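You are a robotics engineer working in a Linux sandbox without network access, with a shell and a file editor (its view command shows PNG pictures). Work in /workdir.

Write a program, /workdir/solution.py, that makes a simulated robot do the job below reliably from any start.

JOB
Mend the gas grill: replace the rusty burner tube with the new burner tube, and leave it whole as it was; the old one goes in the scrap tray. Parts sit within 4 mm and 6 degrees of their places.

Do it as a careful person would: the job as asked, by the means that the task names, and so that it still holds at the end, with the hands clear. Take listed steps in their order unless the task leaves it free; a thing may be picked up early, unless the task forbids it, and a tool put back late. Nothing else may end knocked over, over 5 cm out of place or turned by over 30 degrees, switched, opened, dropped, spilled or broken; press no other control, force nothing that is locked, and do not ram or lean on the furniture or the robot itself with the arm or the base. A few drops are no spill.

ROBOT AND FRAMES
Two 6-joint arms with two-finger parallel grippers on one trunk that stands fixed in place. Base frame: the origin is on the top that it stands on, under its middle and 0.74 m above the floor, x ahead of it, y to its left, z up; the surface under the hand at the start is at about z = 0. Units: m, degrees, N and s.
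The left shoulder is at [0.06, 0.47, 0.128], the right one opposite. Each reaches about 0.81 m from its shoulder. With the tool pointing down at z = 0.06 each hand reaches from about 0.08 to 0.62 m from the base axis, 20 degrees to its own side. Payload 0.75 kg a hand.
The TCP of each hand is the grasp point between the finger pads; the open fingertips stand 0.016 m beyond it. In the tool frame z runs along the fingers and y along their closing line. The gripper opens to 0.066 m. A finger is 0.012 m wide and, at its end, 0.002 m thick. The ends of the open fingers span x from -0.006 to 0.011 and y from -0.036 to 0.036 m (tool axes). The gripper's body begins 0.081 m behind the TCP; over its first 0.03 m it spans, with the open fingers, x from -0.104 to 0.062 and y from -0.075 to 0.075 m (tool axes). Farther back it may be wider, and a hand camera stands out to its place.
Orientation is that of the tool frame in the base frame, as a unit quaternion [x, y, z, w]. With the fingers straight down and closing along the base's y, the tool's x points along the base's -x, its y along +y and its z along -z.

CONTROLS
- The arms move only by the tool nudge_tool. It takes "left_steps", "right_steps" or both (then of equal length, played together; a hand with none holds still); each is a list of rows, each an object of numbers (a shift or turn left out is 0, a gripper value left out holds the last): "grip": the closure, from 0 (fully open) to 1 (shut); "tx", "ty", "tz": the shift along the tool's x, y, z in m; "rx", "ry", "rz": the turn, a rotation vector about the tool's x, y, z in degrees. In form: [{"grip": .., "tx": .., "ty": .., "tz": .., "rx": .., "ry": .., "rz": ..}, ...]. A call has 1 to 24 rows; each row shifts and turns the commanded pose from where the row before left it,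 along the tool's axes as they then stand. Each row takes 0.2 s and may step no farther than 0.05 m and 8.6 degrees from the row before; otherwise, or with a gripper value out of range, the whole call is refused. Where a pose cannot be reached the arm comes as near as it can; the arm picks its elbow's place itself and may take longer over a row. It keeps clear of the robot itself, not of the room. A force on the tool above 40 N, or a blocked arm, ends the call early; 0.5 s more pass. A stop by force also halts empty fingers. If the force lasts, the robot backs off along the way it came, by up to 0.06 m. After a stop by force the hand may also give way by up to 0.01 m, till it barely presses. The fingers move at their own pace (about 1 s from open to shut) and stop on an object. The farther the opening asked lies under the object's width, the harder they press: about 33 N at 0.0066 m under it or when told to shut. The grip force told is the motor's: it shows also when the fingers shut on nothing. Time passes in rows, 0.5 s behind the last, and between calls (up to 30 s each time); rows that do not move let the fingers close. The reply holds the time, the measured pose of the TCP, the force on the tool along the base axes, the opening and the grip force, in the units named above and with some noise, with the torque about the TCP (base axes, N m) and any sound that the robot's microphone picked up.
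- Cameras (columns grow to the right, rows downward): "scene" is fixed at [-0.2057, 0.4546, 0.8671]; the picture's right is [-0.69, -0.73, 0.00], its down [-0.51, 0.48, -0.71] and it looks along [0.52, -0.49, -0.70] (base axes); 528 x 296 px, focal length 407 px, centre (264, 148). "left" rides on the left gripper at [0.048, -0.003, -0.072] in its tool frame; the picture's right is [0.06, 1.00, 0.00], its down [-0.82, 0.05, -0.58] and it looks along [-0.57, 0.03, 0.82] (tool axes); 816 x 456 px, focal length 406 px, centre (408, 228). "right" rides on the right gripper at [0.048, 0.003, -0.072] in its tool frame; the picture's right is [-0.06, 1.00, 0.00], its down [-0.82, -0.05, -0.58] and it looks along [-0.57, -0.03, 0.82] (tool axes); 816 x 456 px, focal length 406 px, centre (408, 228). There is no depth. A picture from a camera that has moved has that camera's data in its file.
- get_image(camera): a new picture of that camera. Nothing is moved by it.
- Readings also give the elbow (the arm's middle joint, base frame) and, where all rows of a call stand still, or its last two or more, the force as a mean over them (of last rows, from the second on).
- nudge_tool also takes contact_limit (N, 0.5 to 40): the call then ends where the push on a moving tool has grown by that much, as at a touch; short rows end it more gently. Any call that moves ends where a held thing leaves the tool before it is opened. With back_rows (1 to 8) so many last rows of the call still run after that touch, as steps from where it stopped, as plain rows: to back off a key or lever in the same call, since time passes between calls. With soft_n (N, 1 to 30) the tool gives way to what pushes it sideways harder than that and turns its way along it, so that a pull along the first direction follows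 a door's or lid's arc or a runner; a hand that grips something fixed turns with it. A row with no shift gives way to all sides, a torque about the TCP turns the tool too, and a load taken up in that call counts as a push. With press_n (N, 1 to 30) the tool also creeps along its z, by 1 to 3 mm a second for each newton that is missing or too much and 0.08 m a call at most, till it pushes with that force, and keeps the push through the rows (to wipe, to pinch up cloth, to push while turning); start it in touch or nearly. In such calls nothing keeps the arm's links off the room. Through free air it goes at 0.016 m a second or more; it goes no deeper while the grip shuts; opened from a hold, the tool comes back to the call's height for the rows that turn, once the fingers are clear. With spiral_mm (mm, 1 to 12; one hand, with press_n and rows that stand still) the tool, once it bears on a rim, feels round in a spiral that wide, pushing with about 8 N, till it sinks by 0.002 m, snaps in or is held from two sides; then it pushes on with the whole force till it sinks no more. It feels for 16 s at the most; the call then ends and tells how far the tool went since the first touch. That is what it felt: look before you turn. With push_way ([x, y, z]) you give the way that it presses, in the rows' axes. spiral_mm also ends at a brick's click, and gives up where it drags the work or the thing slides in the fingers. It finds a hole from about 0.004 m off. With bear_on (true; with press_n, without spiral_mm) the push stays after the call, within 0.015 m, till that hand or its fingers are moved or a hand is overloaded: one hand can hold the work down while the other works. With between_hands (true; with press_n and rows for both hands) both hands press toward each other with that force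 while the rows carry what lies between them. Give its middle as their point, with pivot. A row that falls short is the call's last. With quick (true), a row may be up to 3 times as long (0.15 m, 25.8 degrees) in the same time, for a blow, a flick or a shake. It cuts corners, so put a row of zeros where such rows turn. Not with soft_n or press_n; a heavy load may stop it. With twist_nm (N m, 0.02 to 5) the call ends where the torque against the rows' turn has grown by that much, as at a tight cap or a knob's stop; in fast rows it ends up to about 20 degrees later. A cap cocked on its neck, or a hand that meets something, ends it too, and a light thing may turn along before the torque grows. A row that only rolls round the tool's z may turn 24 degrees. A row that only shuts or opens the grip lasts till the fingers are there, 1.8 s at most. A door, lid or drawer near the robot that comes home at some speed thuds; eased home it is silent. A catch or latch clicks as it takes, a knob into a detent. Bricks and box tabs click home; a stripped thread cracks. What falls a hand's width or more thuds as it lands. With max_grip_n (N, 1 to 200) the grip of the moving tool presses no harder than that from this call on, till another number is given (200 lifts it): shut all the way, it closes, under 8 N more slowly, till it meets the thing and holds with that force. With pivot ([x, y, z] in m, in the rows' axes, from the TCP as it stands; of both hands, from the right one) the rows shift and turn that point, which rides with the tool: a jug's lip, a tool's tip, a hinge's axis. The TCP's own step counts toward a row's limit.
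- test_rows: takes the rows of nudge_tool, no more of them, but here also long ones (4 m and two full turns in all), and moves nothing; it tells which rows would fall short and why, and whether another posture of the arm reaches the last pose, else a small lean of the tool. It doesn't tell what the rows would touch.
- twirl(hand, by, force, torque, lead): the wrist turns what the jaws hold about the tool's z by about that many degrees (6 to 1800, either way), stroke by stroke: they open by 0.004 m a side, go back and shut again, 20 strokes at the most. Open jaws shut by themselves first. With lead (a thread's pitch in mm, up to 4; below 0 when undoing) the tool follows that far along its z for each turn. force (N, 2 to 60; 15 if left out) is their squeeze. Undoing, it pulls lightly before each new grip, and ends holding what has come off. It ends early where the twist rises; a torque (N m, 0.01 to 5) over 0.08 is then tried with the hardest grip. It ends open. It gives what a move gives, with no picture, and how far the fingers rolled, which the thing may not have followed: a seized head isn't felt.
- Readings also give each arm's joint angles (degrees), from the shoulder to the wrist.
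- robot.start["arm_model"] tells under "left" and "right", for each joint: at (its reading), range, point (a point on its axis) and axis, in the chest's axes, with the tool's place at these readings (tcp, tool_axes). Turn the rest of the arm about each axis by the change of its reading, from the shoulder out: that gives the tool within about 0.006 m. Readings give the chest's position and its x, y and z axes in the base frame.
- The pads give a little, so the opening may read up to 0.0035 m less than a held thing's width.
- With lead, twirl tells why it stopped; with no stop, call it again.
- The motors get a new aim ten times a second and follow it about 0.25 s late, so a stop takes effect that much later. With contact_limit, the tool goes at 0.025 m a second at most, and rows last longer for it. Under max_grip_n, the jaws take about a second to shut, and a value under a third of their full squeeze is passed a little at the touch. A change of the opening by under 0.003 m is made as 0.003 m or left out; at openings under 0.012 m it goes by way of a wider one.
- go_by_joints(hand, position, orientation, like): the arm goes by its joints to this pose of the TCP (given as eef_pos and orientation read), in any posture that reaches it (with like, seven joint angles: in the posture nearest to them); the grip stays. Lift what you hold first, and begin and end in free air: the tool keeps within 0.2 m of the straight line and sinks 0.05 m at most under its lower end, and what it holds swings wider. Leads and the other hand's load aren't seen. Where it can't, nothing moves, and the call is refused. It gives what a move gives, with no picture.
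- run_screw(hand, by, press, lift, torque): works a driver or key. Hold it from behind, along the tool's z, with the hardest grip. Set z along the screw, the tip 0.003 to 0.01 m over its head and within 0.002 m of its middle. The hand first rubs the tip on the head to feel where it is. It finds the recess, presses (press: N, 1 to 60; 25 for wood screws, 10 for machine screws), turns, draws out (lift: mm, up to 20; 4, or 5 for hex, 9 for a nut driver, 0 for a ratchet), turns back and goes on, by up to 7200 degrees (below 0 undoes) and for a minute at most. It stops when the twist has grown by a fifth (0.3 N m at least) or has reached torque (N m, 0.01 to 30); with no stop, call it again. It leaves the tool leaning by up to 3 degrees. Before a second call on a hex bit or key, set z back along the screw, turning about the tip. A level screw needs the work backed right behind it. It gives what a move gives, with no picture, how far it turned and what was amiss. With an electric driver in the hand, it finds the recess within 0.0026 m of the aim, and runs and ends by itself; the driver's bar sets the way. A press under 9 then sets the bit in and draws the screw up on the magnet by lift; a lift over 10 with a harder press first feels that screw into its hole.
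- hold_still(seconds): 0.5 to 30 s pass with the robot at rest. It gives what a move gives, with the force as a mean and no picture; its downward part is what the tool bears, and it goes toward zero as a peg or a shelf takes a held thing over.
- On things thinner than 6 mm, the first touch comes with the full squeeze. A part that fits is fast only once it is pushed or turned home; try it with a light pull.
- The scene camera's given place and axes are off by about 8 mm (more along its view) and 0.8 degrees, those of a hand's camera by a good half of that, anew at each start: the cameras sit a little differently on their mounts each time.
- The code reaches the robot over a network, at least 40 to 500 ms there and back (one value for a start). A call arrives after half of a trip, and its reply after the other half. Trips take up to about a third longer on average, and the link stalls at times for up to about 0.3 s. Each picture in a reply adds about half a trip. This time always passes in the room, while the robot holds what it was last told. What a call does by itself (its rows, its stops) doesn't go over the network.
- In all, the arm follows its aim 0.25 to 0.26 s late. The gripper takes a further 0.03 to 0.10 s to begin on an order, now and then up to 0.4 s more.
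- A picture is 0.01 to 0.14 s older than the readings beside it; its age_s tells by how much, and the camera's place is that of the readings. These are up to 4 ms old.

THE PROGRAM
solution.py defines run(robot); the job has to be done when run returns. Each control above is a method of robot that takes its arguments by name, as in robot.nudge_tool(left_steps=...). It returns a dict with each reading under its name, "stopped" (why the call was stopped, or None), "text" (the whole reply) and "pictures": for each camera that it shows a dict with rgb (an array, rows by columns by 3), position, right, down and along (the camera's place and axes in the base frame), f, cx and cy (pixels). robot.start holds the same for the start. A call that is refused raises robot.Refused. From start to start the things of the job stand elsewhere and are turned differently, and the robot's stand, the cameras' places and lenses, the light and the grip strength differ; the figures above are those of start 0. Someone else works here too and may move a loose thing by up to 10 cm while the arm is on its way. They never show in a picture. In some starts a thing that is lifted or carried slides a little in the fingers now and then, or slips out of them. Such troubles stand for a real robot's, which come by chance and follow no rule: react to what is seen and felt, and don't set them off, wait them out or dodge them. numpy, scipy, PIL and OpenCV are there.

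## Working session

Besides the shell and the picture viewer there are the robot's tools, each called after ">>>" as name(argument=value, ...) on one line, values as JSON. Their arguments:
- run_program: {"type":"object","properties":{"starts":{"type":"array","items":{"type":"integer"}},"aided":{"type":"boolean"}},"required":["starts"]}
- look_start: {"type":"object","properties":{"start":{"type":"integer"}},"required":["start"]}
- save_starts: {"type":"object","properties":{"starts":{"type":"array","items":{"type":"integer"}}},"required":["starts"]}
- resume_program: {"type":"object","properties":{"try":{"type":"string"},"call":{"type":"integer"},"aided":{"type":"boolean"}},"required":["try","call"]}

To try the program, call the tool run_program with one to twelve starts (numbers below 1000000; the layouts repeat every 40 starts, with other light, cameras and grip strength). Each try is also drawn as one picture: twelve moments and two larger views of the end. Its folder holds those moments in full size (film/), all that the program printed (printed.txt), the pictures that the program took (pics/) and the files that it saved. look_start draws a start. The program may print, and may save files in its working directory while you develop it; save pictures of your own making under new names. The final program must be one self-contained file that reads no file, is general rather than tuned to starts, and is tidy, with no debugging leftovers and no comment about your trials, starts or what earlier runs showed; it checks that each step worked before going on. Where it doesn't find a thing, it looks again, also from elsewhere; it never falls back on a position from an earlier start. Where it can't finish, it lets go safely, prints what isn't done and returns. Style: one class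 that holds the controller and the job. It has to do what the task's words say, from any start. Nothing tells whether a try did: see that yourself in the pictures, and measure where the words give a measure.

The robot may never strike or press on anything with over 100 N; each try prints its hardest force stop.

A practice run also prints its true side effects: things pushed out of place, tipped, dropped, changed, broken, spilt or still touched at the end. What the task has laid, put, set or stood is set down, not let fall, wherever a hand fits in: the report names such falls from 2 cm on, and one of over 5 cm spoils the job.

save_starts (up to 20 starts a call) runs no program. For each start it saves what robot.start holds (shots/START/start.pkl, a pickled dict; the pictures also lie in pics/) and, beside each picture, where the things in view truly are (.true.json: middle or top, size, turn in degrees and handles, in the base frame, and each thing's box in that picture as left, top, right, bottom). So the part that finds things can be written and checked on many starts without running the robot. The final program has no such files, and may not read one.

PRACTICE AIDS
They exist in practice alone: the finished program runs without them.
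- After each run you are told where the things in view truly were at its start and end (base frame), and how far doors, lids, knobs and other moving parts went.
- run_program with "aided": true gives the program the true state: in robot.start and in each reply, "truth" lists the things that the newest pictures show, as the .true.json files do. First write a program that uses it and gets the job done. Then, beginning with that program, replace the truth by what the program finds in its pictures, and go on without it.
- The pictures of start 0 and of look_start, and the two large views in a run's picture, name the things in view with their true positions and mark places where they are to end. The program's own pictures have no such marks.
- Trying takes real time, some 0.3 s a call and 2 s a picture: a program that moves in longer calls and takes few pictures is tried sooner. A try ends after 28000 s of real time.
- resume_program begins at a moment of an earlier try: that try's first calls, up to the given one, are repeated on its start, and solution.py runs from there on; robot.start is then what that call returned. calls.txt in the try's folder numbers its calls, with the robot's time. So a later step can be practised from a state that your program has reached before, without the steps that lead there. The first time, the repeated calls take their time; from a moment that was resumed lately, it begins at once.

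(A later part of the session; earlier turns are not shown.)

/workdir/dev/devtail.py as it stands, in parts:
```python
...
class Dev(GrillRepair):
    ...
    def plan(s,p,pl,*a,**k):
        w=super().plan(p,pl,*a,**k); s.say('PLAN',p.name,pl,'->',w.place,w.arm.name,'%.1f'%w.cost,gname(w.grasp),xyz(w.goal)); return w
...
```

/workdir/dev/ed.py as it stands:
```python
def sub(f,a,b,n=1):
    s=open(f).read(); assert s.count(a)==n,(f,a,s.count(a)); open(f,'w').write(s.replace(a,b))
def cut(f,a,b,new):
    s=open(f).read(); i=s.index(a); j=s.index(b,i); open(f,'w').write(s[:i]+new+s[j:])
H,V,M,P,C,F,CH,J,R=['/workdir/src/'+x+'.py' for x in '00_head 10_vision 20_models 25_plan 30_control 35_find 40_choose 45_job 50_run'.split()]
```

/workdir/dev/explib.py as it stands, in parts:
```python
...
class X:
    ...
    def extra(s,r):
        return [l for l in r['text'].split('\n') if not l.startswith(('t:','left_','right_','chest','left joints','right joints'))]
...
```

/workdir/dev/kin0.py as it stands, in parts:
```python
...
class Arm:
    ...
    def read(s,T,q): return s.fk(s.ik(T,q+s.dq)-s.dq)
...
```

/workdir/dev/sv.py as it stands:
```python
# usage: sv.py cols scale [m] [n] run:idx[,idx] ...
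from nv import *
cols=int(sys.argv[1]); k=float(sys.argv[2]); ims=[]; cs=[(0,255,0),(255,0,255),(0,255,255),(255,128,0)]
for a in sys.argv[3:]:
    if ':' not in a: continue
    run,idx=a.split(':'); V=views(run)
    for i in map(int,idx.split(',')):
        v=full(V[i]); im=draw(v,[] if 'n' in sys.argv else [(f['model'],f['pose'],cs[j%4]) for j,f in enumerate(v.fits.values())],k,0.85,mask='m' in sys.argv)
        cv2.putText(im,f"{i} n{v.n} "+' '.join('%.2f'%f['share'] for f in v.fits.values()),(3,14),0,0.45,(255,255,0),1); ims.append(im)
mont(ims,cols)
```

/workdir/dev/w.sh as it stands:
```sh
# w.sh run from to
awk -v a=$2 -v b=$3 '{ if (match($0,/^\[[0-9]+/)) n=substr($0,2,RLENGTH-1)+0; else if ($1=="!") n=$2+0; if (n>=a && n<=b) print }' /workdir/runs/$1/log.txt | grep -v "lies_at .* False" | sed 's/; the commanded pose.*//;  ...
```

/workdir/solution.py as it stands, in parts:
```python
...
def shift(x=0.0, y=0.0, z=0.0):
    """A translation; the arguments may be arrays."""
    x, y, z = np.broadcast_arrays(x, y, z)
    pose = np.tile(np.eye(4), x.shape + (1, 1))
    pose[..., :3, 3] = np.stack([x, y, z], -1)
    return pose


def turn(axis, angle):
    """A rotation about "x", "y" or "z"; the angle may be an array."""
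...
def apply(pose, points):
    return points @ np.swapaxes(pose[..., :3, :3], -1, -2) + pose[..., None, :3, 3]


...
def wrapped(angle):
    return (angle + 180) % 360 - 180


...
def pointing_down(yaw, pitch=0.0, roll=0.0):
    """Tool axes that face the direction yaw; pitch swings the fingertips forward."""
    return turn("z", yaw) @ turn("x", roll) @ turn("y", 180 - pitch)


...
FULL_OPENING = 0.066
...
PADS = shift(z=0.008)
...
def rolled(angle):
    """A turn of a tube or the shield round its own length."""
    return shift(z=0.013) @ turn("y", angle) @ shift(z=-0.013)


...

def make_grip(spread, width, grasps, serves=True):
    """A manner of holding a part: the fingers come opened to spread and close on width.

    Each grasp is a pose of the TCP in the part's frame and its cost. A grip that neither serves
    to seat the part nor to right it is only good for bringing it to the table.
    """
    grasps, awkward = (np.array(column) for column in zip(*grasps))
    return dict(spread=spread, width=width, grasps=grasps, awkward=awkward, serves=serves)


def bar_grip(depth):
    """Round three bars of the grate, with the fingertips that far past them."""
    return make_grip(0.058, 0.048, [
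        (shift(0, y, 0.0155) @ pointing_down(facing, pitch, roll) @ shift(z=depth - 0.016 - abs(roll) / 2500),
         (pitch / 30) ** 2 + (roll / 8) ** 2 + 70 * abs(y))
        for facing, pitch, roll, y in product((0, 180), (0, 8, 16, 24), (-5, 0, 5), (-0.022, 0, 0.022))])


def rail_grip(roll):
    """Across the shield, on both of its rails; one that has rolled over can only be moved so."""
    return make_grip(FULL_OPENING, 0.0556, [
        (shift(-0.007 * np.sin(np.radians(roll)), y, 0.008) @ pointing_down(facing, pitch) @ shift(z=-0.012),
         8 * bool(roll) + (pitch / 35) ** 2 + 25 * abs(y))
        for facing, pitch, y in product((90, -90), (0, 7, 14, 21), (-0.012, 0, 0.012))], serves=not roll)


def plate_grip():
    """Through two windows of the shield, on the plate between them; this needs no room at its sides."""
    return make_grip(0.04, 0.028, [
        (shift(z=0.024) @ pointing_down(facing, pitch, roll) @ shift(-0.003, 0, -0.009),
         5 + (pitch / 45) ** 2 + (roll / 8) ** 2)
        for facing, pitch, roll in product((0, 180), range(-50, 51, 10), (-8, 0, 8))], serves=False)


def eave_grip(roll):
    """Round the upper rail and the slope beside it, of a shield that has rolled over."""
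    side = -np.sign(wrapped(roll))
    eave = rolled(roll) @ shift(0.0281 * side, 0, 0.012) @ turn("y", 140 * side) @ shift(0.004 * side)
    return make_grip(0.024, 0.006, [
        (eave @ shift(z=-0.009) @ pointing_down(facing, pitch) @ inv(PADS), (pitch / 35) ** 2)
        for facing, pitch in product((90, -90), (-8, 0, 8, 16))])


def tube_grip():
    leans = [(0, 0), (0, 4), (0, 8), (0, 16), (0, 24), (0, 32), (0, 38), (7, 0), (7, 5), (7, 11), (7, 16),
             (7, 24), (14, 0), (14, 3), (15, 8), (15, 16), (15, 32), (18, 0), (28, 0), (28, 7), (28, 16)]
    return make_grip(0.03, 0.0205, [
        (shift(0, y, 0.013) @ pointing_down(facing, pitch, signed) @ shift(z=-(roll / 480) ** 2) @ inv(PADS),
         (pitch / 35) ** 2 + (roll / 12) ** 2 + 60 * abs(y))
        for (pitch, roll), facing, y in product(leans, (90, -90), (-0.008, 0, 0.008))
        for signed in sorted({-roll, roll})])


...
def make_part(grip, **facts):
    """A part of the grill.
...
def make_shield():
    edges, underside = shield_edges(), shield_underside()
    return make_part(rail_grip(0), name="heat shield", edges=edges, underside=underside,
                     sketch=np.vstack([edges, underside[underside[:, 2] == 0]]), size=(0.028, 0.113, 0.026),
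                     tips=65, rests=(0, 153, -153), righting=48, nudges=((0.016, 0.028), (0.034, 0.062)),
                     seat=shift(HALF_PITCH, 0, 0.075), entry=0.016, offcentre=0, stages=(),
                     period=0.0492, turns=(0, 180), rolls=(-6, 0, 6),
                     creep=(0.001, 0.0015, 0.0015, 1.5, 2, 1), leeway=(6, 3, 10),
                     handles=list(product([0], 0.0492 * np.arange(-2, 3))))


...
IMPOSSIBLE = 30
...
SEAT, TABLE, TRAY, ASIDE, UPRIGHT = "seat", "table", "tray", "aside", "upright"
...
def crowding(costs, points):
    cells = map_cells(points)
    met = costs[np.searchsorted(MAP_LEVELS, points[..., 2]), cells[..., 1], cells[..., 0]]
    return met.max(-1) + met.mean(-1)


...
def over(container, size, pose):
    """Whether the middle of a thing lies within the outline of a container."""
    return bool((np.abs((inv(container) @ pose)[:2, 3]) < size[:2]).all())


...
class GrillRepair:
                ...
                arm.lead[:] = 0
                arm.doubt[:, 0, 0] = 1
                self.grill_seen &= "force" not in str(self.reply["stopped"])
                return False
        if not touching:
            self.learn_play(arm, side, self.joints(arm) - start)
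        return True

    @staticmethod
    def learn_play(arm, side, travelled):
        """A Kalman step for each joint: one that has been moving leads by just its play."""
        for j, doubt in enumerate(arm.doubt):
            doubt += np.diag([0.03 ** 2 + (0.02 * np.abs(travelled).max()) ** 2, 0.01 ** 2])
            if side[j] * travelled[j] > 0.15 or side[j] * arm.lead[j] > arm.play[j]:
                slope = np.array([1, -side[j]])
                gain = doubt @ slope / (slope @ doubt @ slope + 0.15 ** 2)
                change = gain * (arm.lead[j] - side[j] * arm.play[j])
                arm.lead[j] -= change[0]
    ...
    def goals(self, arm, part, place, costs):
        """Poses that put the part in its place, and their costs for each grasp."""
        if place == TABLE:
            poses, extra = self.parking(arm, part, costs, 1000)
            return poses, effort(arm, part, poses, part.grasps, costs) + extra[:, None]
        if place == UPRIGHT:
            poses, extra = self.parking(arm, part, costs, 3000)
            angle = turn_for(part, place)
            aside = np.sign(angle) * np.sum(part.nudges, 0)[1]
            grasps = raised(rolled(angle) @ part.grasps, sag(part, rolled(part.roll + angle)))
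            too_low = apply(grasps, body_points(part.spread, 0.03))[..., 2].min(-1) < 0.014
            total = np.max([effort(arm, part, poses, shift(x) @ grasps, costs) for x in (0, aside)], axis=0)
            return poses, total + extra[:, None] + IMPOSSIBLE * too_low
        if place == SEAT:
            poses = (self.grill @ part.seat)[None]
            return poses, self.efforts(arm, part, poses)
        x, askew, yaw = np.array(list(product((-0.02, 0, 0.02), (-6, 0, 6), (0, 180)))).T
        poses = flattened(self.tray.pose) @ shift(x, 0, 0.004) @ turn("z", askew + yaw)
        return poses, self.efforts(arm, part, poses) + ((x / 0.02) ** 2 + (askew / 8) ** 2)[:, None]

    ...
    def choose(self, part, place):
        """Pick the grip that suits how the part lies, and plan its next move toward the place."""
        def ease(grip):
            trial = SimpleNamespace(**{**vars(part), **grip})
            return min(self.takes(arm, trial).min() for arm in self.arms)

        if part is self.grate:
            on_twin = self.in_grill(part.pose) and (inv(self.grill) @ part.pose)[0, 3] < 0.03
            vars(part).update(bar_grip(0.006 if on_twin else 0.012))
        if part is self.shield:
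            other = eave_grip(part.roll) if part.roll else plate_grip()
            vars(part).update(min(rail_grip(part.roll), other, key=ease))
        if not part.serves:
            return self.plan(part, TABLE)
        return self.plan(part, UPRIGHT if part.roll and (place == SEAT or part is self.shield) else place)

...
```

```bash
cd /workdir; bash dev/w.sh 042_start170 75 320 210 | grep -v settle | head -70; cd dev; python sv.py 3 0.6 042_start170:20,21,22,24,25,30
```

```text
[75 v19] locate heat shield True (0.144 0.200 0.003 yaw 5 tilt 0.3) roll 206 TRUE err [ 0.3 -3.1 4. ] yaw 0 tilt 153
[75 v19] PLAN heat shield table -> aside left 17.8 (-90 p21 r0 y39) (0.124 0.200 0.003 yaw 5 tilt 0.3)
[78 v20] recognise heat shield True 0.91/117 0.57/66 (0.144 0.199 0.001 yaw 5 tilt 0.5) roll 206 [-0.1 -0.6 -2. -0.2 -0. 0.1] TRUE err [ 0.3 -3.6 2. ] yaw 0 tilt 153
[81 v21] recognise heat shield True 0.83/134 0.49/82 (0.145 0.199 0.001 yaw 5 tilt 0.4) roll 207 [ 0.9 -0.7 0.2 0.2 0. -0.1] TRUE err [ 1.3 -4.3 2.2] yaw 0 tilt 153
[88 v21] grip False 0.83/134 0.49/82 op 0.0208
[89 v21] touch miss(grill axes) [-0.4 0.2 -0.3] [ 0. 0. -0.2] F [ 1.3 0.9 -3. ]
[92 v21] PLAN heat shield table -> aside left 20.5 (-90 p21 r0 y39) (0.125 0.219 0.001 yaw 5 tilt 0.4)
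[94 v22] recognise heat shield False 0.25/32 0.54/78 
[97 v23] recognise heat shield True 0.42/97 0.55/107 (0.140 0.200 0.003 yaw 1 tilt 0.8) roll 207 [-4.9 2.3 1.5 -0.4 0. -3.9] TRUE err [ 4.3 -2.4 3.7] yaw 3 tilt 153
[97 v23] PLAN heat shield table -> aside left 21.6 (-90 p21 r0 y39) (0.120 0.200 0.003 yaw 1 tilt 0.8)
[100 v24] recognise heat shield True 0.94/122 0.54/78 (0.137 0.200 0.002 yaw -2 tilt 0.4) roll 206 [-3.7 -0.5 -1. 0.4 0. -3.8] TRUE err [ 0.6 -3. 2.6] yaw -0 tilt 153
[103 v25] recognise heat shield True 0.82/132 0.47/88 (0.138 0.199 0.001 yaw -2 tilt 0.5) roll 207 [ 0.9 -0.7 -0.3 -0.1 0. -0. ] TRUE err [ 1.5 -3.8 2.3] yaw -0 tilt 153
[108 v25] grip False 0.82/132 0.47/88 op 0.0208
[109 v25] touch miss(grill axes) [ 0.6 -0.2 0.4] [ 0.1 -0.1 -0.4] F [ 1.3 2.5 -3.1]
[112 v25] PLAN heat shield table -> aside left 18.2 (-90 p21 r0 y39) (0.118 0.199 0.001 yaw -2 tilt 0.5)
[114 v26] recognise heat shield False 0.29/38 0.53/76 
[117 v27] recognise heat shield False 0.43/97 0.57/110 
[124 v29] locate heat shield True (0.127 0.203 0.003 yaw -8 tilt 0.4) roll 206 TRUE err [ 0.8 -2.5 3.9] yaw -0 tilt 153
[124 v29] PLAN heat shield table -> table left 15.7 (-90 p7 r0 y12) (0.105 0.215 0.000 yaw -30 tilt 0.0)
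[127 v30] recognise heat shield True 0.93/136 0.59/76 (0.127 0.203 0.001 yaw -8 tilt 0.5) roll 206 [-0.1 -0.4 -1.6 -0.1 0. -0. ] TRUE err [ 0.7 -2.9 2.4] yaw -0 tilt 153
[130 v31] recognise heat shield True 0.80/128 0.49/73 (0.127 0.202 0.001 yaw -8 tilt 0.5) roll 208 [ 0.8 -0.4 -0.1 0. -0. 0. ] TRUE err [ 1.4 -3.4 2.3] yaw -0 tilt 153
 ! 135 nudge_tool stopped in row 1 (left hand): the held thing left the tool
[135 v31] grip False 0.80/128 0.49/73 op 0.0151
[136 v31] touch miss(grill axes) [-0. -0. -0.] [0. 0. 0.] F [-0.9 -1.5 0. ]
[139 v31] PLAN heat shield table -> table left 17.8 (-90 p7 r0 y12) (0.105 0.215 0.000 yaw -30 tilt 0.0)
[141 v32] recognise heat shield True 0.95/127 0.54/82 (0.122 0.204 0.001 yaw -12 tilt 0.5) roll 206 [-5.8 0.8 -0.2 -0. 0. -4.3] TRUE err [-0.2 -3.8 2. ] yaw -0 tilt 153
[144 v33] recognise heat shield True 0.82/130 0.49/72 (0.123 0.204 0.001 yaw -12 tilt 0.5) roll 207 [ 0.9 0. 0.4 0. 0. -0. ] TRUE err [ 0.7 -3.9 2.4] yaw -0 tilt 153
 ! 149 nudge_tool stopped in row 1 (left hand): the held thing left the tool
[149 v33] grip False 0.82/130 0.49/72 op 0.0149
[150 v33] touch miss(grill axes) [-0.2 -0.3 0.1] [-0. -0. -0.] F [ 0.4 0.8 -0.9]
[153 v33] PLAN heat shield table -> table left 17.5 (-90 p7 r0 y12) (0.105 0.215 0.000 yaw -30 tilt 0.0)
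[155 v34] recognise heat shield False 0.42/33 0.53/59 
[158 v35] recognise heat shield True 0.31/70 0.66/132 (0.138 0.204 -0.014 yaw -24 tilt 2.3) roll 0 [ 14.7 3.8 -15.1 0.8 2.3 -11.9] TRUE err [ 8.3 -5.8 -12.8] yaw -0 tilt 153
[165 v37] locate heat shield True (0.131 0.207 0.003 yaw -24 tilt 0.6) roll 206 TRUE err [ 0.6 -3.2 4. ] yaw -0 tilt 153
[165 v37] PLAN heat shield table -> table left 20.2 (+90 p0 r0 y-0) (0.135 0.200 0.000 yaw 165 tilt 0.0)
[170 v38] recognise heat shield True 0.94/138 0.58/83 (0.130 0.207 0.001 yaw -24 tilt 0.3) roll 206 [-0.7 -0.1 -2. 0.9 -0. 0. ] TRUE err [-0.1 -3.2 1.9] yaw -0 tilt 153
[173 v39] recognise heat shield True 0.81/122 0.52/68 (0.131 0.206 0.001 yaw -24 tilt 0.1) roll 208 [ 1.2 -0.4 -0. -0.2 0. 0.1] TRUE err [ 0.8 -4.1 1.9] yaw -0 tilt 153
 ! 182 nudge_tool stopped in row 1 (left hand): the held thing left the tool
[182 v39] grip False 0.81/122 0.52/68 op 0.0147
[183 v39] touch miss(grill axes) [ 0.1 -0.8 0.1] [-0.1 0.1 0.1] F [ 0.1 2.5 -3.3]
[186 v39] PLAN heat shield table -> table left 19.1 (-90 p7 r0 y0) (0.120 0.215 0.000 yaw -30 tilt 0.0)
[189 v40] recognise heat shield True 0.93/119 0.55/82 (0.139 0.201 0.001 yaw -24 tilt 0.7) roll 206 [ 9.9 -1. 0.4 -0.8 -0. 0.3] TRUE err [ 0.4 -2.9 2.3] yaw 0 tilt 153
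[192 v41] recognise heat shield True 0.83/118 0.51/71 (0.140 0.200 0.001 yaw -24 tilt 0.7) roll 207 [ 0.9 -0.4 -0.8 -0. -0. 0.1] TRUE err [ 1.1 -3.6 1.5] yaw 0 tilt 153
 ! 196 nudge_tool stopped in row 1 (left hand): the held thing left the tool
[196 v41] grip False 0.83/118 0.51/71 op 0.0206
[197 v41] touch miss(grill axes) [-0. -0.1 0. ] [-0. 0. 0.] F [-0.1 -0.3 -1.6]
[200 v41] PLAN heat shield table -> table left 26.5 (-90 p0 r0 y12) (0.120 0.215 0.000 yaw -30 tilt 0.0)
[202 v42] recognise heat shield True 0.95/148 0.58/85 (0.136 0.202 0.001 yaw -23 tilt 0.9) roll 206 [-4.5 0.5 0.5 -0.2 -0. 0.7] TRUE err [ 0.3 -3.3 2. ] yaw 0 tilt 153
[205 v43] recognise heat shield True 0.82/132 0.48/89 (0.137 0.202 0.001 yaw -23 tilt 0.6) roll 207 [ 0.8 0.2 0.1 0.3 -0. 0.1] TRUE err [ 1.1 -3.6 2. ] yaw 0 tilt 153
 ! 212 nudge_tool stopped in row 1 (left hand): the held thing left the tool
[212 v43] grip False 0.82/132 0.48/89 op 0.0147
[213 v43] touch miss(grill axes) [0.1 0.2 0. ] [ 0.1 -0.1 -0.1] F [0.8 0.7 1.6]
[216 v43] PLAN heat shield table -> table left 27.3 (-90 p7 r0 y0) (0.120 0.215 0.000 yaw -30 tilt 0.0)
[218 v44] recognise heat shield True 0.94/121 0.55/82 (0.146 0.198 0.001 yaw -24 tilt 0.7) roll 206 [ 9.7 -0.7 -0.1 -0.2 0. -0.8] TRUE err [ 0.8 -3.9 1.9] yaw 0 tilt 153
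[221 v45] recognise heat shield True 0.85/122 0.45/84 (0.146 0.197 0.001 yaw -24 tilt 0.6) roll 207 [ 0.8 -0.2 -0.2 0.1 -0. 0.1] TRUE err [ 1.4 -4.4 1.7] yaw 0 tilt 153
 ! 225 nudge_tool stopped in row 5 (left hand): the force on the tool passed its limit at 47 N (the readings are from after the stop)
[225 v45] grip False 0.85/122 0.45/84 op 0.0655
[226 v45] touch miss(grill axes) [-0.3 0.2 0.1] [-0. -0.1 -0. ] F [-0.3 -1.5 1. ]
[231 v46] search_grill 0.92/70 0.80/250 [0. 0. 0. 0. 0. 0.] [-0.1 -0.2 -0. -0. 0. 0. ]
[231 v46] PLAN heat shield upright -> upright left 3.8 (-94 p16 r13 y0) (0.315 0.410 0.000 yaw 105 tilt 0.0)
[234 v47] recognise heat shield True 0.91/93 0.49/39 (0.145 0.198 -0.000 yaw -24 tilt 0.6) roll 206 [-1. -0.2 -0.7 0. 0. -0. ] TRUE err [ 0.4 -4.3 1. ] yaw 0 tilt 153
[237 v48] recognise heat shield True 0.87/80 0.39/55 (0.146 0.198 0.000 yaw -24 tilt 0.7) roll 206 [ 0.8 0.3 0.3 -0.1 0. -0.2] TRUE err [ 1.3 -4.3 1.3] yaw 0 tilt 153
[241 v48] grip True 0.87/80 0.39/55 op 0.0063
[242 v49] in hand 0.84/55 op 0.0063 slide [-2.6 -1.1 -1.8 0.5 4.9 1.4] skew 2.0 at (0.147 0.197 0.002 yaw -23 tilt 4.2) F [-0.4 5.5 14.7] TRUE err [ 1.5 -4.5 0.7] yaw -0 tilt 149
 ! 244 nudge_tool None ["left hand out of reach, approached as far as the arm can: row 16 (row 16: the arm would meet the robot's body; short by 0.008 m and 0.0 degrees)"]
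[246 v49] touch miss(grill axes) [0.8 2.7 7.3] [ 0.5 -0.3 -0.3] F [-0.5 0.8 1.1]
[247 v49] touch miss(grill axes) [ 0.1 -0.4 5.1] [ 0.2 -0.3 -0.3] F [ 0.6 0.7 -4.5]
 ! 249 nudge_tool None ["left hand out of reach, approached as far as the arm can: row 19 (row 19: the arm would meet the robot's body; short by 0.005 m and 0.0 degrees)"]
[251 v50] recognise heat shield True 0.90/77 0.54/33 (0.149 0.194 0.002 yaw -25 tilt 0.1) roll 206 [ 3. -1.4 0.1 0.9 -4.1 -1.5] TRUE err [-0.2 -3.8 2.6] yaw 0 tilt 153
[251 v50] PLAN heat shield upright -> upright left 5.9 (-94 p16 r14 y0) (0.315 0.410 0.000 yaw 105 tilt 0.0)
pictures 69 log 66
```

View /workdir/dev/a.png

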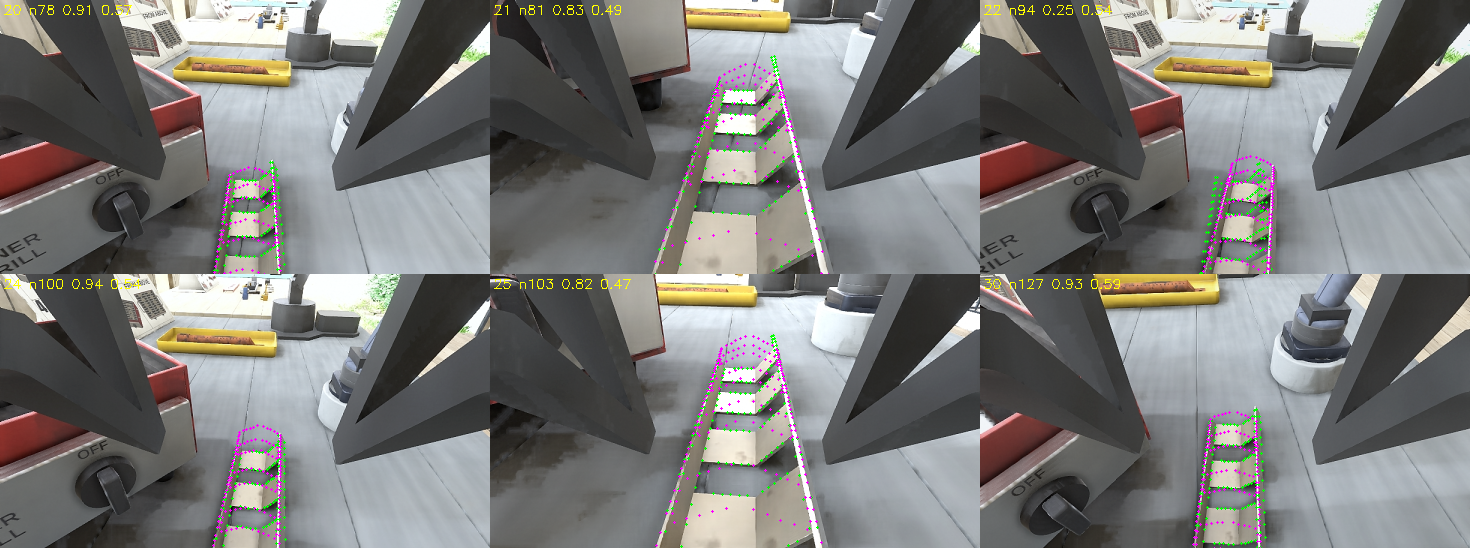

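```bash
cd /workdir; bash dev/w.sh 042_start170 251 320 210 | grep -v settle | head -70; cd dev; python sv.py 3 0.6 042_start170:53,54,55,56,57,58,59,60,64
```

```text
[251 v50] recognise heat shield True 0.90/77 0.54/33 (0.149 0.194 0.002 yaw -25 tilt 0.1) roll 206 [ 3. -1.4 0.1 0.9 -4.1 -1.5] TRUE err [-0.2 -3.8 2.6] yaw 0 tilt 153
[251 v50] PLAN heat shield upright -> upright left 5.9 (-94 p16 r14 y0) (0.315 0.410 0.000 yaw 105 tilt 0.0)
[254 v51] recognise heat shield True 0.90/87 0.53/37 (0.149 0.194 0.001 yaw -25 tilt 0.3) roll 206 [-0.1 -0.2 -0.8 -0.4 0. -0. ] TRUE err [-0.4 -3.8 1.8] yaw 0 tilt 153
[257 v52] recognise heat shield True 0.87/80 0.40/56 (0.150 0.194 0.000 yaw -25 tilt 0.8) roll 207 [ 1.1 0. -0.8 -0.6 0. -0.3] TRUE err [ 0.6 -4.1 1. ] yaw -0 tilt 153
[261 v52] grip True 0.87/80 0.40/56 op 0.0061
[262 v53] in hand 0.87/58 op 0.0061 slide [-3.5 -0.8 -1.9 0.7 5.1 1.9] skew 1.9 at (0.150 0.192 0.001 yaw -24 tilt 4.1) F [-0.7 4.5 14.4] TRUE err [ 1.2 -4.3 0.3] yaw 0 tilt 149
 ! 264 nudge_tool None ["left hand out of reach, approached as far as the arm can: row 19 (row 19: the arm would meet the robot's body; short by 0.006 m and 0.0 degrees)"]
[266 v53] touch miss(grill axes) [2.1 2.8 5.3] [ 0.5 -0.2 -0.3] F [-0.4 -0.3 0.1]
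[267 v53] touch miss(grill axes) [-0.4 -1.1 1. ] [-0.1 -0.1 -0.1] F [ 0.7 0.4 -4.2]
 ! 269 nudge_tool None ["left hand out of reach, approached as far as the arm can: row 18 (row 18: the arm would meet the robot's body; short by 0.006 m and 0.0 degrees)"]
[271 v54] recognise heat shield True 0.90/76 0.55/34 (0.154 0.188 0.001 yaw -25 tilt 0.1) roll 206 [ 4.6 -2.1 0.1 0.9 -4. -1.2] TRUE err [-0.4 -3.9 2.2] yaw -0 tilt 153
[271 v54] PLAN heat shield upright -> upright left 8.2 (-94 p16 r14 y0) (0.315 0.410 0.000 yaw 105 tilt 0.0)
[274 v55] recognise heat shield True 0.91/89 0.53/37 (0.153 0.188 0.001 yaw -25 tilt 0.3) roll 206 [-0.1 -0.1 -0.1 -0.2 -0. 0. ] TRUE err [-0.5 -3.9 2.1] yaw -0 tilt 153
[277 v56] recognise heat shield True 0.88/82 0.42/45 (0.154 0.187 0.000 yaw -25 tilt 0.7) roll 206 [ 1.1 -0.1 -0.8 -0.5 0. -0.2] TRUE err [ 0.5 -4.4 1.3] yaw -0 tilt 153
[281 v56] grip True 0.88/82 0.42/45 op 0.0061
[282 v57] in hand 0.86/56 op 0.0061 slide [-3.1 -0.9 -2.2 0.6 4.6 1.6] skew 1.5 at (0.155 0.186 0.001 yaw -24 tilt 3.6) F [-0.2 2.6 12.5] TRUE err [ 0.6 -4.3 1.1] yaw -0 tilt 149
[285 v58] in hand 0.87/57 op 0.0059 slide [-0.8 -0.1 -0.7 0.6 1.9 -0.6] skew 3.4 at (0.155 0.189 0.143 yaw -24 tilt 2.1) F [-0.3 -0.7 -3.6] TRUE err [ 1.7 -3.5 2. ] yaw -1 tilt 151
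[290 v59] in hand 0.82/53 op 0.0059 slide [ 0. -0. 0.3 0. 0.1 -0. ] skew 3.4 at (0.314 0.405 0.161 yaw 105 tilt 4.4) F [ 1.5 0.1 -0.2] TRUE err [ 3.4 -0.8 2.3] yaw -6 tilt 101
[293 v60] in hand 0.74/49 op 0.0059 slide [ 0.1 0.4 0.3 0.3 0.2 -0.3] skew 3.7 at (0.316 0.406 0.034 yaw 105 tilt 3.9) F [0.4 0. 0.1] TRUE err [ 3.5 -0.7 2. ] yaw -2 tilt 102
[295 v60] touch miss(grill axes) [-0.2 -1.1 0. ] [ 0.2 0. -0.1] F [ 0.5 -0.1 0.3]
[296 v61] in hand 0.79/52 op 0.0059 slide [-0. -0. -0. 0. -0.1 0. ] skew 3.6 at (0.315 0.409 0.016 yaw 105 tilt 3.6) F [-0.4 -0.3 0.3] TRUE err [ 4.6 -0.5 1.7] yaw 0 tilt 102
[301 v61] touch miss(grill axes) [-0.4 -0.3 0.1] [ 0. 0. -0.] F [ 0.7 0.2 -0.5]
 ! 303 nudge_tool stopped in row 4 (left hand): the held thing left the tool
[305 v62] recognise heat shield False 0.15/12 0.81/30 
[308 v63] recognise heat shield False 0.04/9 0.41/54 
[315 v65] locate heat shield True (0.291 0.482 0.026 yaw 98 tilt 59.3) roll 0 TRUE err [ 0.1 -2.2 1.5] yaw -0 tilt 59
[315 v65] PLAN heat shield seat -> seat left 32.7 (+90 p21 r0 y11) (0.348 0.115 0.075 yaw -130 tilt 0.0)
Traceback (most recent call last):
 File "solution.py", line 2098, in run
 try: x.mend(); end='DONE'
 ~~~~~~^^
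 File "solution.py", line 2140, in mend
 s.bring(p,SEAT)
 ~~~~~~~^^^^^^^^
 File "solution.py", line 1956, in bring
 raise Stuck(f"no arm can bring the {part.name} to the {place}")
<run_path>.Stuck: no arm can bring the heat shield to the seat

FAIL Stuck('no arm can bring the heat shield to the seat') calls 317 views 66 t 1494.5 real 850 cpu 135 | 68:unseen hea, 75:loc hea, 88:nogrip hea, 94:unseen hea, 108:nogrip hea, 114:unseen hea, 117:unseen hea,
pictures 69 log 66
```

View /workdir/dev/a.png

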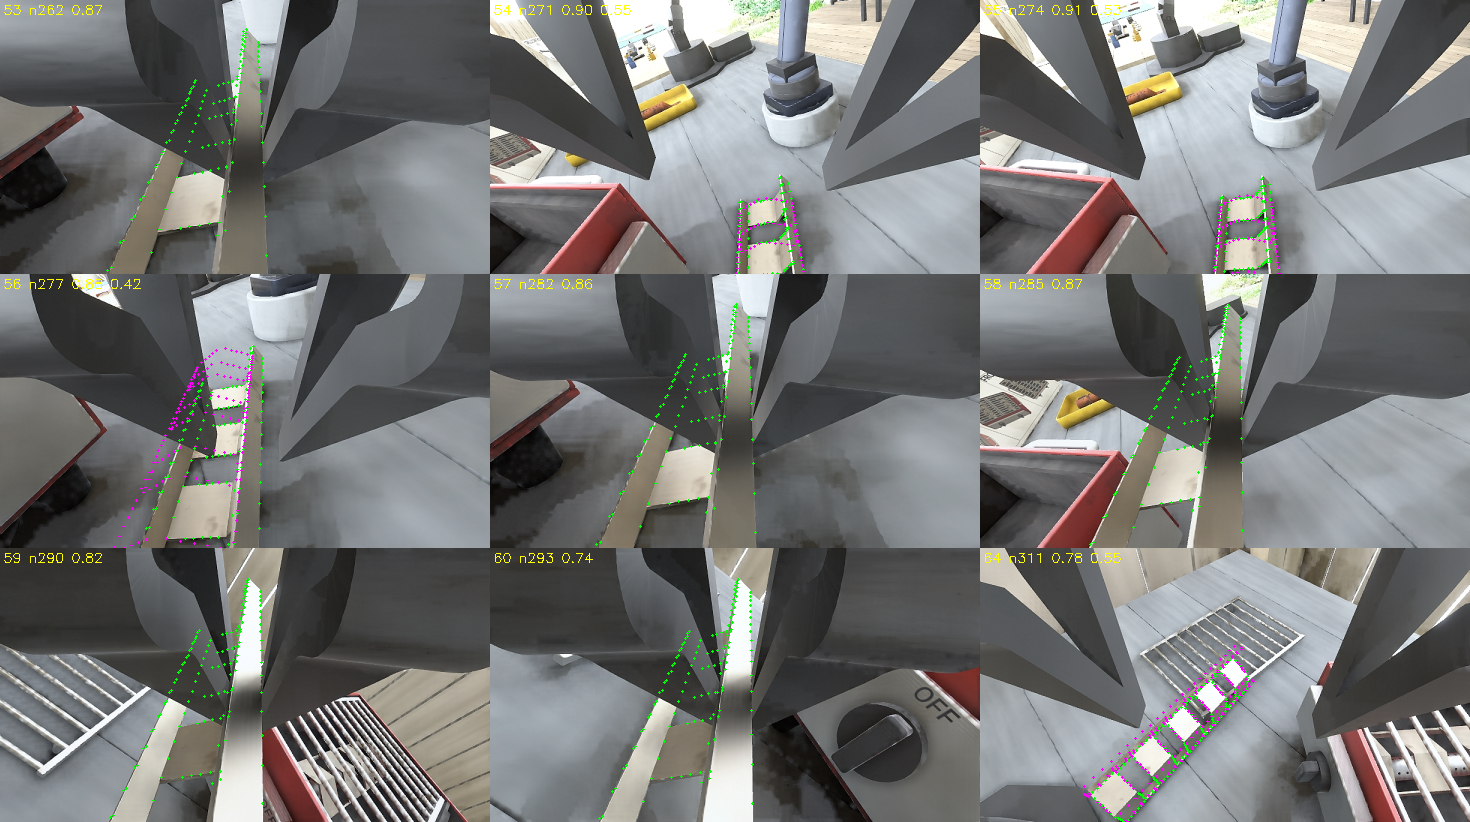

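```bash
cd /workdir; cat > /tmp/e.py <<'E'
exec(open('/workdir/dev/ed.py').read())
cut(M,'def rail_grip(roll):','def plate_grip():','''def rail_grip():
    """Across the shield, on both of its rails."""
    return make_grip(FULL_OPENING, 0.0556, [
        (shift(0, y, 0.008) @ pointing_down(facing, pitch) @ shift(z=-0.012), (pitch / 35) ** 2 + 25 * abs(y))
        for facing, pitch, y in product((90, -90), (0, 7, 14, 21), (-0.012, 0, 0.012))])


''')
cut(M,'def make_grip(','def bar_grip(','''def make_grip(spread, width, grasps, seats=True):
    """A manner of holding a part: the fingers come opened to spread and close on width.

    Each grasp is a pose of the TCP in the part's frame and its cost; seats tells whether the
    grip is exact enough to put the part into the grill.
    """
    grasps, awkward = (np.array(column) for column in zip(*grasps))
    return dict(spread=spread, width=width, grasps=grasps, awkward=awkward, seats=seats)


''')
sub(M,"(-8, 0, 8))], serves=False)","(-8, 0, 8))], seats=False)")
sub(M,"(-8, 0, 8, 16))])","(-8, 0, 8, 16))], seats=False)")
sub(M,"make_part(rail_grip(0), name","make_part(rail_grip(), name")
cut(CH,'''            other = eave_grip''','''    @staticmethod
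    def shun''','''            vars(part).update(eave_grip(part.roll) if part.roll else min(rail_grip(), plate_grip(), key=ease))
        if part.roll and (place == SEAT or part is self.shield):
            return self.plan(part, UPRIGHT)
        return self.plan(part, place if part.seats else TABLE)

''')
sub(CH,'''            return poses, total + extra[:, None] + IMPOSSIBLE * too_low
''','''            extra += crowding(costs, apply(poses @ shift(aside), part.outline))
            return poses, total + extra[:, None] + IMPOSSIBLE * too_low
''')
E
python /tmp/e.py; cat src/*.py dev/devtail.py dev/x8.py > solution.py; python -c "import solution" && echo ok; sed -n 155,160p runs/036_start122/calls.txt; sed -n 155,160p runs/036_start134/calls.txt
```

```text
ok
155 302.6 s get_image
156 303.9 s hold_still
157 307.8 s nudge_tool
158 307.9 s get_image
159 309.2 s hold_still
160 310.5 s nudge_tool
155 294.3 s hold_still
156 298.2 s nudge_tool
157 298.4 s get_image
158 299.6 s hold_still
159 300.9 s nudge_tool
160 301.1 s get_image
```

>>> resume_program(try="036_start122", call=158, aided=true)

```text
start 122: the program ran to its end; ended at 482 s after 78 calls; force stops 0; side effects: none; picture: runs/043_start122/film.png
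truly, at the start (base frame, m): gas grill middle [0.355, 0.182, 0.064], turned -85.0 degrees; burner tube middle [0.37, 0.267, 0.058], turned -85.0 degrees; heat shield middle [0.366, 0.267, 0.088], turned -85.0 degrees; grill grate middle [0.366, 0.267, 0.116], turned -85.0 degrees; burner tube middle [0.305, -0.112, 0.013], turned -76.0 degrees; heat shield middle [0.38, 0.1, 0.088], turned -85.0 degrees; grill grate middle [0.38, 0.1, 0.116], turned -85.0 degrees; rusty burner tube middle [0.384, 0.1, 0.058], turned -85.0 degrees; scrap tray top [0.35, -0.285, 0.004], turned -90.0 degrees; scrap tray middle [0.35, -0.285, 0.014], turned -90.0 degrees
truly, at the end (base frame, m): gas grill middle [0.355, 0.182, 0.064], turned -85.0 degrees; burner tube middle [0.37, 0.267, 0.058], turned -85.0 degrees; heat shield middle [0.366, 0.267, 0.088], turned -85.0 degrees; grill grate middle [0.366, 0.267, 0.116], turned -85.0 degrees; burner tube middle [0.305, -0.112, 0.013], turned -76.0 degrees; heat shield middle [0.194, 0.129, 0.012], turned 26.0 degrees; grill grate middle [0.428, 0.567, 0.009], turned 90.0 degrees; rusty burner tube middle [0.384, 0.1, 0.058], turned -85.0 degrees; scrap tray top [0.35, -0.285, 0.004], turned -90.0 degrees; scrap tray middle [0.35, -0.285, 0.014], turned -90.0 degrees; leaflet middle [0.647, -0.283, 0.133], turned -97.0 degrees
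FAIL Stuck('no arm can bring the heat shield to the seat') calls 78 views 20 t 482.2 real 224 cpu 38 | 68:unseen hea, 75:loc hea
```

>>> resume_program(try="036_start134", call=157, aided=true)

```text
start 134: the program ran to its end; ended at 814 s after 239 calls; force stops 0; side effects: none; picture: runs/044_start134/film.png
truly, at the start (base frame, m): gas grill middle [0.376, 0.225, 0.064], turned -70.0 degrees; burner tube middle [0.368, 0.311, 0.058], turned -70.0 degrees; heat shield middle [0.364, 0.31, 0.088], turned -70.0 degrees; grill grate middle [0.364, 0.31, 0.116], turned -70.0 degrees; burner tube middle [0.172, -0.091, 0.013], turned 95.0 degrees; heat shield middle [0.421, 0.152, 0.088], turned -70.0 degrees; grill grate middle [0.421, 0.152, 0.116], turned -70.0 degrees; rusty burner tube middle [0.425, 0.154, 0.058], turned -70.0 degrees; scrap tray top [0.35, -0.285, 0.004], turned -90.0 degrees; scrap tray middle [0.35, -0.285, 0.014], turned -90.0 degrees; leaflet middle [0.661, -0.334, 0.133], turned -98.0 degrees
truly, at the end (base frame, m): gas grill middle [0.376, 0.225, 0.064], turned -70.0 degrees; burner tube middle [0.368, 0.311, 0.058], turned -70.0 degrees; heat shield middle [0.364, 0.31, 0.088], turned -70.0 degrees; grill grate middle [0.364, 0.31, 0.116], turned -70.0 degrees; burner tube middle [0.172, -0.091, 0.013], turned 95.0 degrees; heat shield middle [0.423, 0.152, 0.088], turned 110.0 degrees; grill grate middle [0.43, 0.572, 0.009], turned 89.0 degrees; rusty burner tube middle [0.425, 0.154, 0.058], turned -70.0 degrees; scrap tray top [0.35, -0.285, 0.004], turned -90.0 degrees; scrap tray middle [0.35, -0.285, 0.014], turned -90.0 degrees; leaflet middle [0.661, -0.334, 0.133], turned -98.0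 degrees
DONE calls 239 views 52 t 813.8 real 632 cpu 51 | 75:unseen hea, 81:unseen hea, 87:loc hea, 100:drag hea, 116:drag hea, 141:turn+48 hea
```

```bash
cd /workdir; bash dev/w.sh 044_start134 75 200 210 | grep -v settle | head -50; bash dev/w.sh 043_start122 70 90 200 | head -4;  cd dev; python sv.py 3 0.6 043_start122:17,18,19 044_start134:32,33,34
```

```text
[75 v18] recognise heat shield False 0.54/112 
[81 v19] recognise heat shield False 0.54/113 
[87 v21] locate heat shield True (0.205 0.106 -0.001 yaw 17 tilt 0.8) roll 206 TRUE err [-3.3 -0. 0.3] yaw 1 tilt 153
[87 v21] PLAN heat shield upright -> aside right 3.9 (+94 p16 r-14 y-49) (0.225 0.066 -0.001 yaw 17 tilt 0.8)
[93 v22] recognise heat shield True 0.72/106 0.24/29 (0.205 0.107 0.002 yaw 17 tilt 0.1) roll 206 [ 0.2 1. 2.5 1. -0. 0.3] TRUE err [-3.4 0.8 2.8] yaw 1 tilt 153
[96 v23] recognise heat shield True 0.73/97 0.40/60 (0.204 0.108 0.002 yaw 17 tilt 0.1) roll 206 [-0.2 1.6 0.5 -0.2 0. 0.2] TRUE err [-4.1 2.4 3.4] yaw 1 tilt 153
[100 v23] grip True 0.73/97 0.40/60 op 0.0059
[101 v23] touch miss(grill axes) [-5.8 -2.9 4.5] [1. 0.5 1.8] F [-5.1 1.1 3.3]
[101 v23] drag (0.219 0.071 0.006 yaw 18 tilt 1.0)
[102 v23] touch miss(grill axes) [ 0.2 -0.1 -0.1] [0. 0.1 0.2] F [-3.2 1.5 2.3]
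[106 v24] recognise heat shield True 0.71/110 0.46/58 (0.216 0.069 0.001 yaw 18 tilt 0.1) roll 206 [-2.6 -0.8 -4.1 0.4 0.9 0.1] TRUE err [-3.6 2. 2.5] yaw 1 tilt 153
[106 v24] PLAN heat shield upright -> aside right 3.6 (+94 p15 r-14 y-49) (0.236 0.069 0.001 yaw 18 tilt 0.1)
[109 v25] recognise heat shield True 0.70/100 0.44/54 (0.216 0.070 0.000 yaw 18 tilt 0.8) roll 206 [ 0.2 0.4 -1.4 0.7 0. 0. ] TRUE err [-3.5 2.4 1.1] yaw 1 tilt 153
[112 v26] recognise heat shield True 0.80/108 0.41/45 (0.216 0.071 0.002 yaw 19 tilt 0.1) roll 206 [ 0. 1.1 1.7 -0.7 0. 0.1] TRUE err [-3.9 3.6 2.8] yaw 2 tilt 153
[116 v26] grip True 0.80/108 0.41/45 op 0.0059
[117 v26] touch miss(grill axes) [-7.2 -5.7 3.1] [0.6 0.6 1.2] F [ 0.4 -3.9 3.4]
[117 v26] drag (0.228 0.074 0.006 yaw 20 tilt 1.0)
[118 v26] touch miss(grill axes) [0.7 1. 0.1] [-0.3 0. -0.3] F [ 0.2 -0.2 -1.1]
[122 v27] recognise heat shield True 0.67/100 0.45/54 (0.228 0.070 0.003 yaw 19 tilt 0.4) roll 206 [-0.8 -3.9 -2.9 -1.2 0.6 -1. ] TRUE err [-3.9 0.3 4.5] yaw 2 tilt 153
[122 v27] PLAN heat shield upright -> upright right 3.7 (+94 p16 r-14 y0) (0.435 -0.040 0.000 yaw -90 tilt 0.0)
[125 v28] recognise heat shield True 0.71/71 0.39/30 (0.229 0.071 0.001 yaw 19 tilt 0.2) roll 206 [ 0.8 1. -2.1 0.6 -0. 0.1] TRUE err [-3.3 1.3 2.4] yaw 2 tilt 153
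[128 v29] recognise heat shield True 0.71/68 0.48/38 (0.228 0.073 0.003 yaw 19 tilt 0.2) roll 206 [ 0.1 1.2 1.2 -0.3 0. -0. ] TRUE err [-3.6 2.6 3.6] yaw 2 tilt 153
[134 v29] grip True 0.71/68 0.48/38 op 0.0059
[135 v30] in hand 0.77/52 0.70/22 op 0.0059 slide [-2.7 1.1 -4.4 -0.1 5.7 -1.2] skew 2.8 at (0.227 0.074 0.003 yaw 18 tilt 5.2) F [ 0.6 -0.4 -1.8] TRUE err [-3.7 5.3 1.7] yaw 1 tilt 148
[138 v31] in hand 0.76/53 op 0.0059 slide [-0.2 -0.1 0.2 0.1 0.2 0.2] skew 3.0 at (0.226 0.073 0.137 yaw 18 tilt 1.1) F [ 0.3 1.1 -3.6] TRUE err [-2.5 2.6 2.3] yaw 1 tilt 153
[144 v32] in hand 0.75/53 op 0.0059 slide [ 0.3 -0.3 0.8 0.4 0.2 -0.1] skew 3.2 at (0.433 -0.042 0.165 yaw -90 tilt 3.6) F [-2.5 -1.1 -1.5] TRUE err [-0.7 3.4 1.8] yaw 5 tilt 101
[147 v33] in hand 0.73/50 op 0.0059 slide [-0. 0.1 -0.2 -0. -0.1 -0. ] skew 3.0 at (0.434 -0.034 0.035 yaw -90 tilt 3.3) F [-0.8 -0.1 -0.4] TRUE err [-0.6 5.3 1.2] yaw 3 tilt 102
[149 v33] touch miss(grill axes) [1.1 0.6 0.5] [ 0.2 -0.1 -0.3] F [ 0.4 0. -0.4]
[150 v34] in hand 0.75/52 op 0.0059 slide [-0. 0.1 -0.1 0. -0.1 0. ] skew 2.9 at (0.436 -0.039 0.017 yaw -90 tilt 2.9) F [ 0.2 -0.4 -0.4] TRUE err [-1. 5. 1.] yaw 2 tilt 102
[155 v34] touch miss(grill axes) [1.3 0.5 0.3] [-0. 0.1 -0.2] F [-0.1 2.5 -0.9]
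[159 v35] recognise heat shield True 0.13/10 0.90/73 (0.435 -0.076 0.000 yaw -88 tilt 0.2) roll 0 [ 37.9 -1.4 -14.7 -0. -3. 2.5] TRUE err [-1.5 2.6 0.4] yaw 1 tilt 0
[159 v35] PLAN heat shield seat -> table right 6.2 (+90 p21 r0 y-1) (0.165 0.065 0.000 yaw 45 tilt 0.0)
[162 v36] recognise heat shield True 0.97/78 (0.436 -0.078 0.003 yaw -88 tilt 0.5) roll 0 [ 1.3 1.1 3. -0.2 -0.4 -0.5] TRUE err [-0.3 1.5 3.4] yaw 1 tilt 0
[165 v37] recognise heat shield True 0.89/119 (0.436 -0.075 0.003 yaw -88 tilt 0.7) roll 0 [-2.3 0.7 -0.3 0.1 -0.2 0. ] TRUE err [0.3 3.8 3.1] yaw 1 tilt 0
[170 v37] grip True 0.89/119 op 0.0556
[171 v38] in hand 0.96/131 op 0.0556 slide [-0.5 -0.2 -0.9 -0.4 -0. 0.3] skew 0.0 at (0.436 -0.075 0.003 yaw -88 tilt 0.6) F [2.2 3. 0.9] TRUE err [0.3 4.3 2.9] yaw 1 tilt 0
[174 v39] in hand 0.87/119 op 0.0556 slide [-0. -0. 0. 0.2 -0.3 -0. ] skew 0.0 at (0.436 -0.075 0.140 yaw -89 tilt 1.0) F [-0.1 0.3 -3.1] TRUE err [-1.2 3.4 2.8] yaw 0 tilt 0
[179 v40] in hand 0.90/123 op 0.0556 slide [ 0. -0.1 -0.1 -0. 0.2 -0. ] skew 0.0 at (0.166 0.066 0.148 yaw 45 tilt 0.8) F [-1.3 -4.5 -3.3] TRUE err [-3.2 0.5 3.9] yaw 1 tilt 1
[182 v41] in hand 0.92/126 op 0.0556 slide [-0.1 0. -0. -0.1 -0. 0. ] skew 0.0 at (0.165 0.062 0.015 yaw 45 tilt 0.2) F [ 0.4 -0.5 -0.1] TRUE err [-4.6 1.3 3.9] yaw 2 tilt 0
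[184 v41] touch miss(grill axes) [-0.9 -1.1 4. ] [-0.2 0.1 -0. ] F [ 3.7 -2.8 5.2]
[185 v41] touch miss(grill axes) [-0.3 0. 0. ] [ 0. 0. -0.] F [ 1.2 -0.3 -0.9]
[189 v42] recognise heat shield True 0.82/63 (0.164 0.064 0.004 yaw 45 tilt 0.8) roll 0 [-0.8 -1.6 0.7 0.3 0.5 -0.1] TRUE err [-3.7 -1.2 3.7] yaw 2 tilt 0
[189 v42] PLAN heat shield seat -> seat left 1.6 (+90 p21 r0 y-1) (0.418 0.156 0.075 yaw -69 tilt 0.0)
[196 v43] recognise heat shield True 0.81/73 (0.167 0.063 0.002 yaw 44 tilt 1.8) roll 0 [ 1.3 -2.3 -1.5 -0.7 1.1 -0.5] TRUE err [-1.2 -1.6 2.1] yaw 1 tilt 0
[199 v44] recognise heat shield True 0.82/118 (0.168 0.064 0.002 yaw 45 tilt 1.1) roll 0 [ 1.8 -0.1 -0.5 0.2 -0.7 0.2] TRUE err [ 0.1 -0.6 1.6] yaw 2 tilt 0
[75 v19] locate heat shield True (0.193 0.128 -0.002 yaw 25 tilt 0.7) roll 206 TRUE err [-0.8 -1.3 -0.9] yaw -1 tilt 153
[75 v19] PLAN heat shield upright -> upright left 81.2 (+94 p15 r-14 y0) (0.060 0.125 0.000 yaw 90 tilt 0.0)
Traceback (most recent call last):
 File "solution.py", line 2097, in run
pictures 24 log 20
pictures 56 log 52
```

View /workdir/dev/a.png

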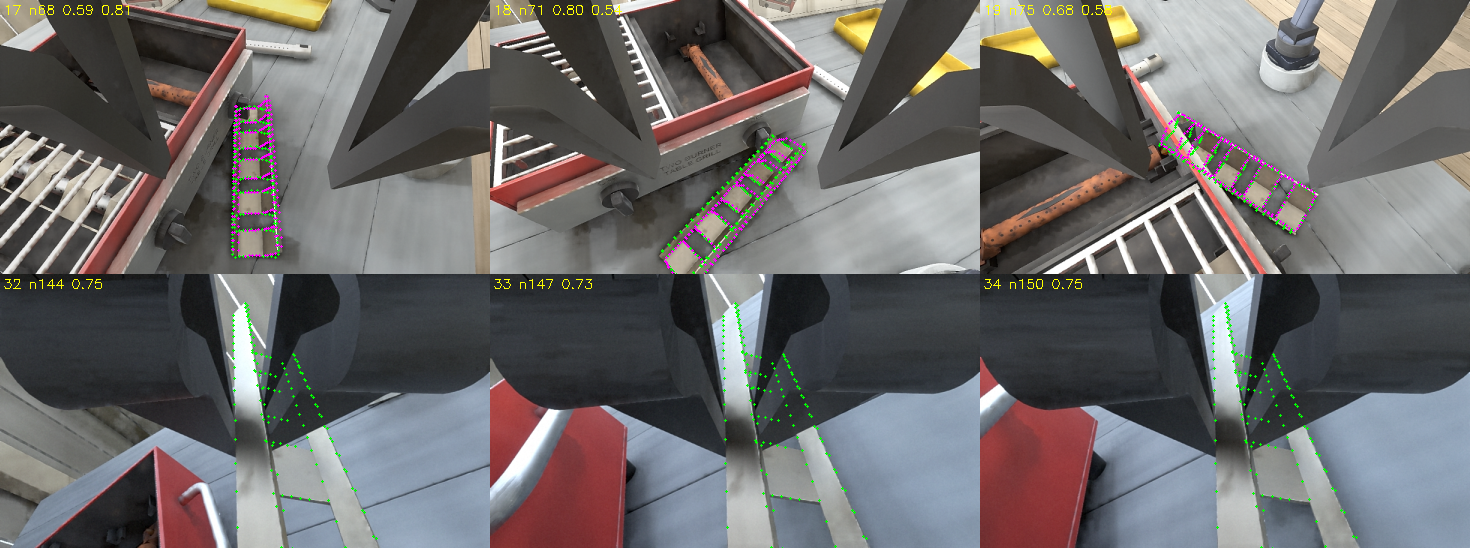

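```bash
cd /workdir; cat > /tmp/e.py <<'E'
exec(open('/workdir/dev/ed.py').read())
cut(M,'def eave_grip(roll):','def tube_grip():','''def eave_grip(roll):
    """Round the upper rail and the slope beside it, of a shield that has rolled over."""
    side = -np.sign(wrapped(roll))
    eave = rolled(roll) @ shift(0.0281 * side, 0, 0.012)
    return make_grip(0.024, 0.006, [
        (eave @ turn("y", (140 + slant) * side) @ shift(0.004 * side, 0, -0.009)
         @ pointing_down(facing, pitch) @ inv(PADS), (pitch / 35) ** 2 + slant / 3)
        for facing, pitch, slant in product((90, -90), (-8, 0, 8, 16), (0, 8, 16))], seats=False)


''')
E
python /tmp/e.py; cat src/*.py dev/devtail.py dev/x8.py > solution.py; python -c "import solution" && echo ok
```

```text
ok
```

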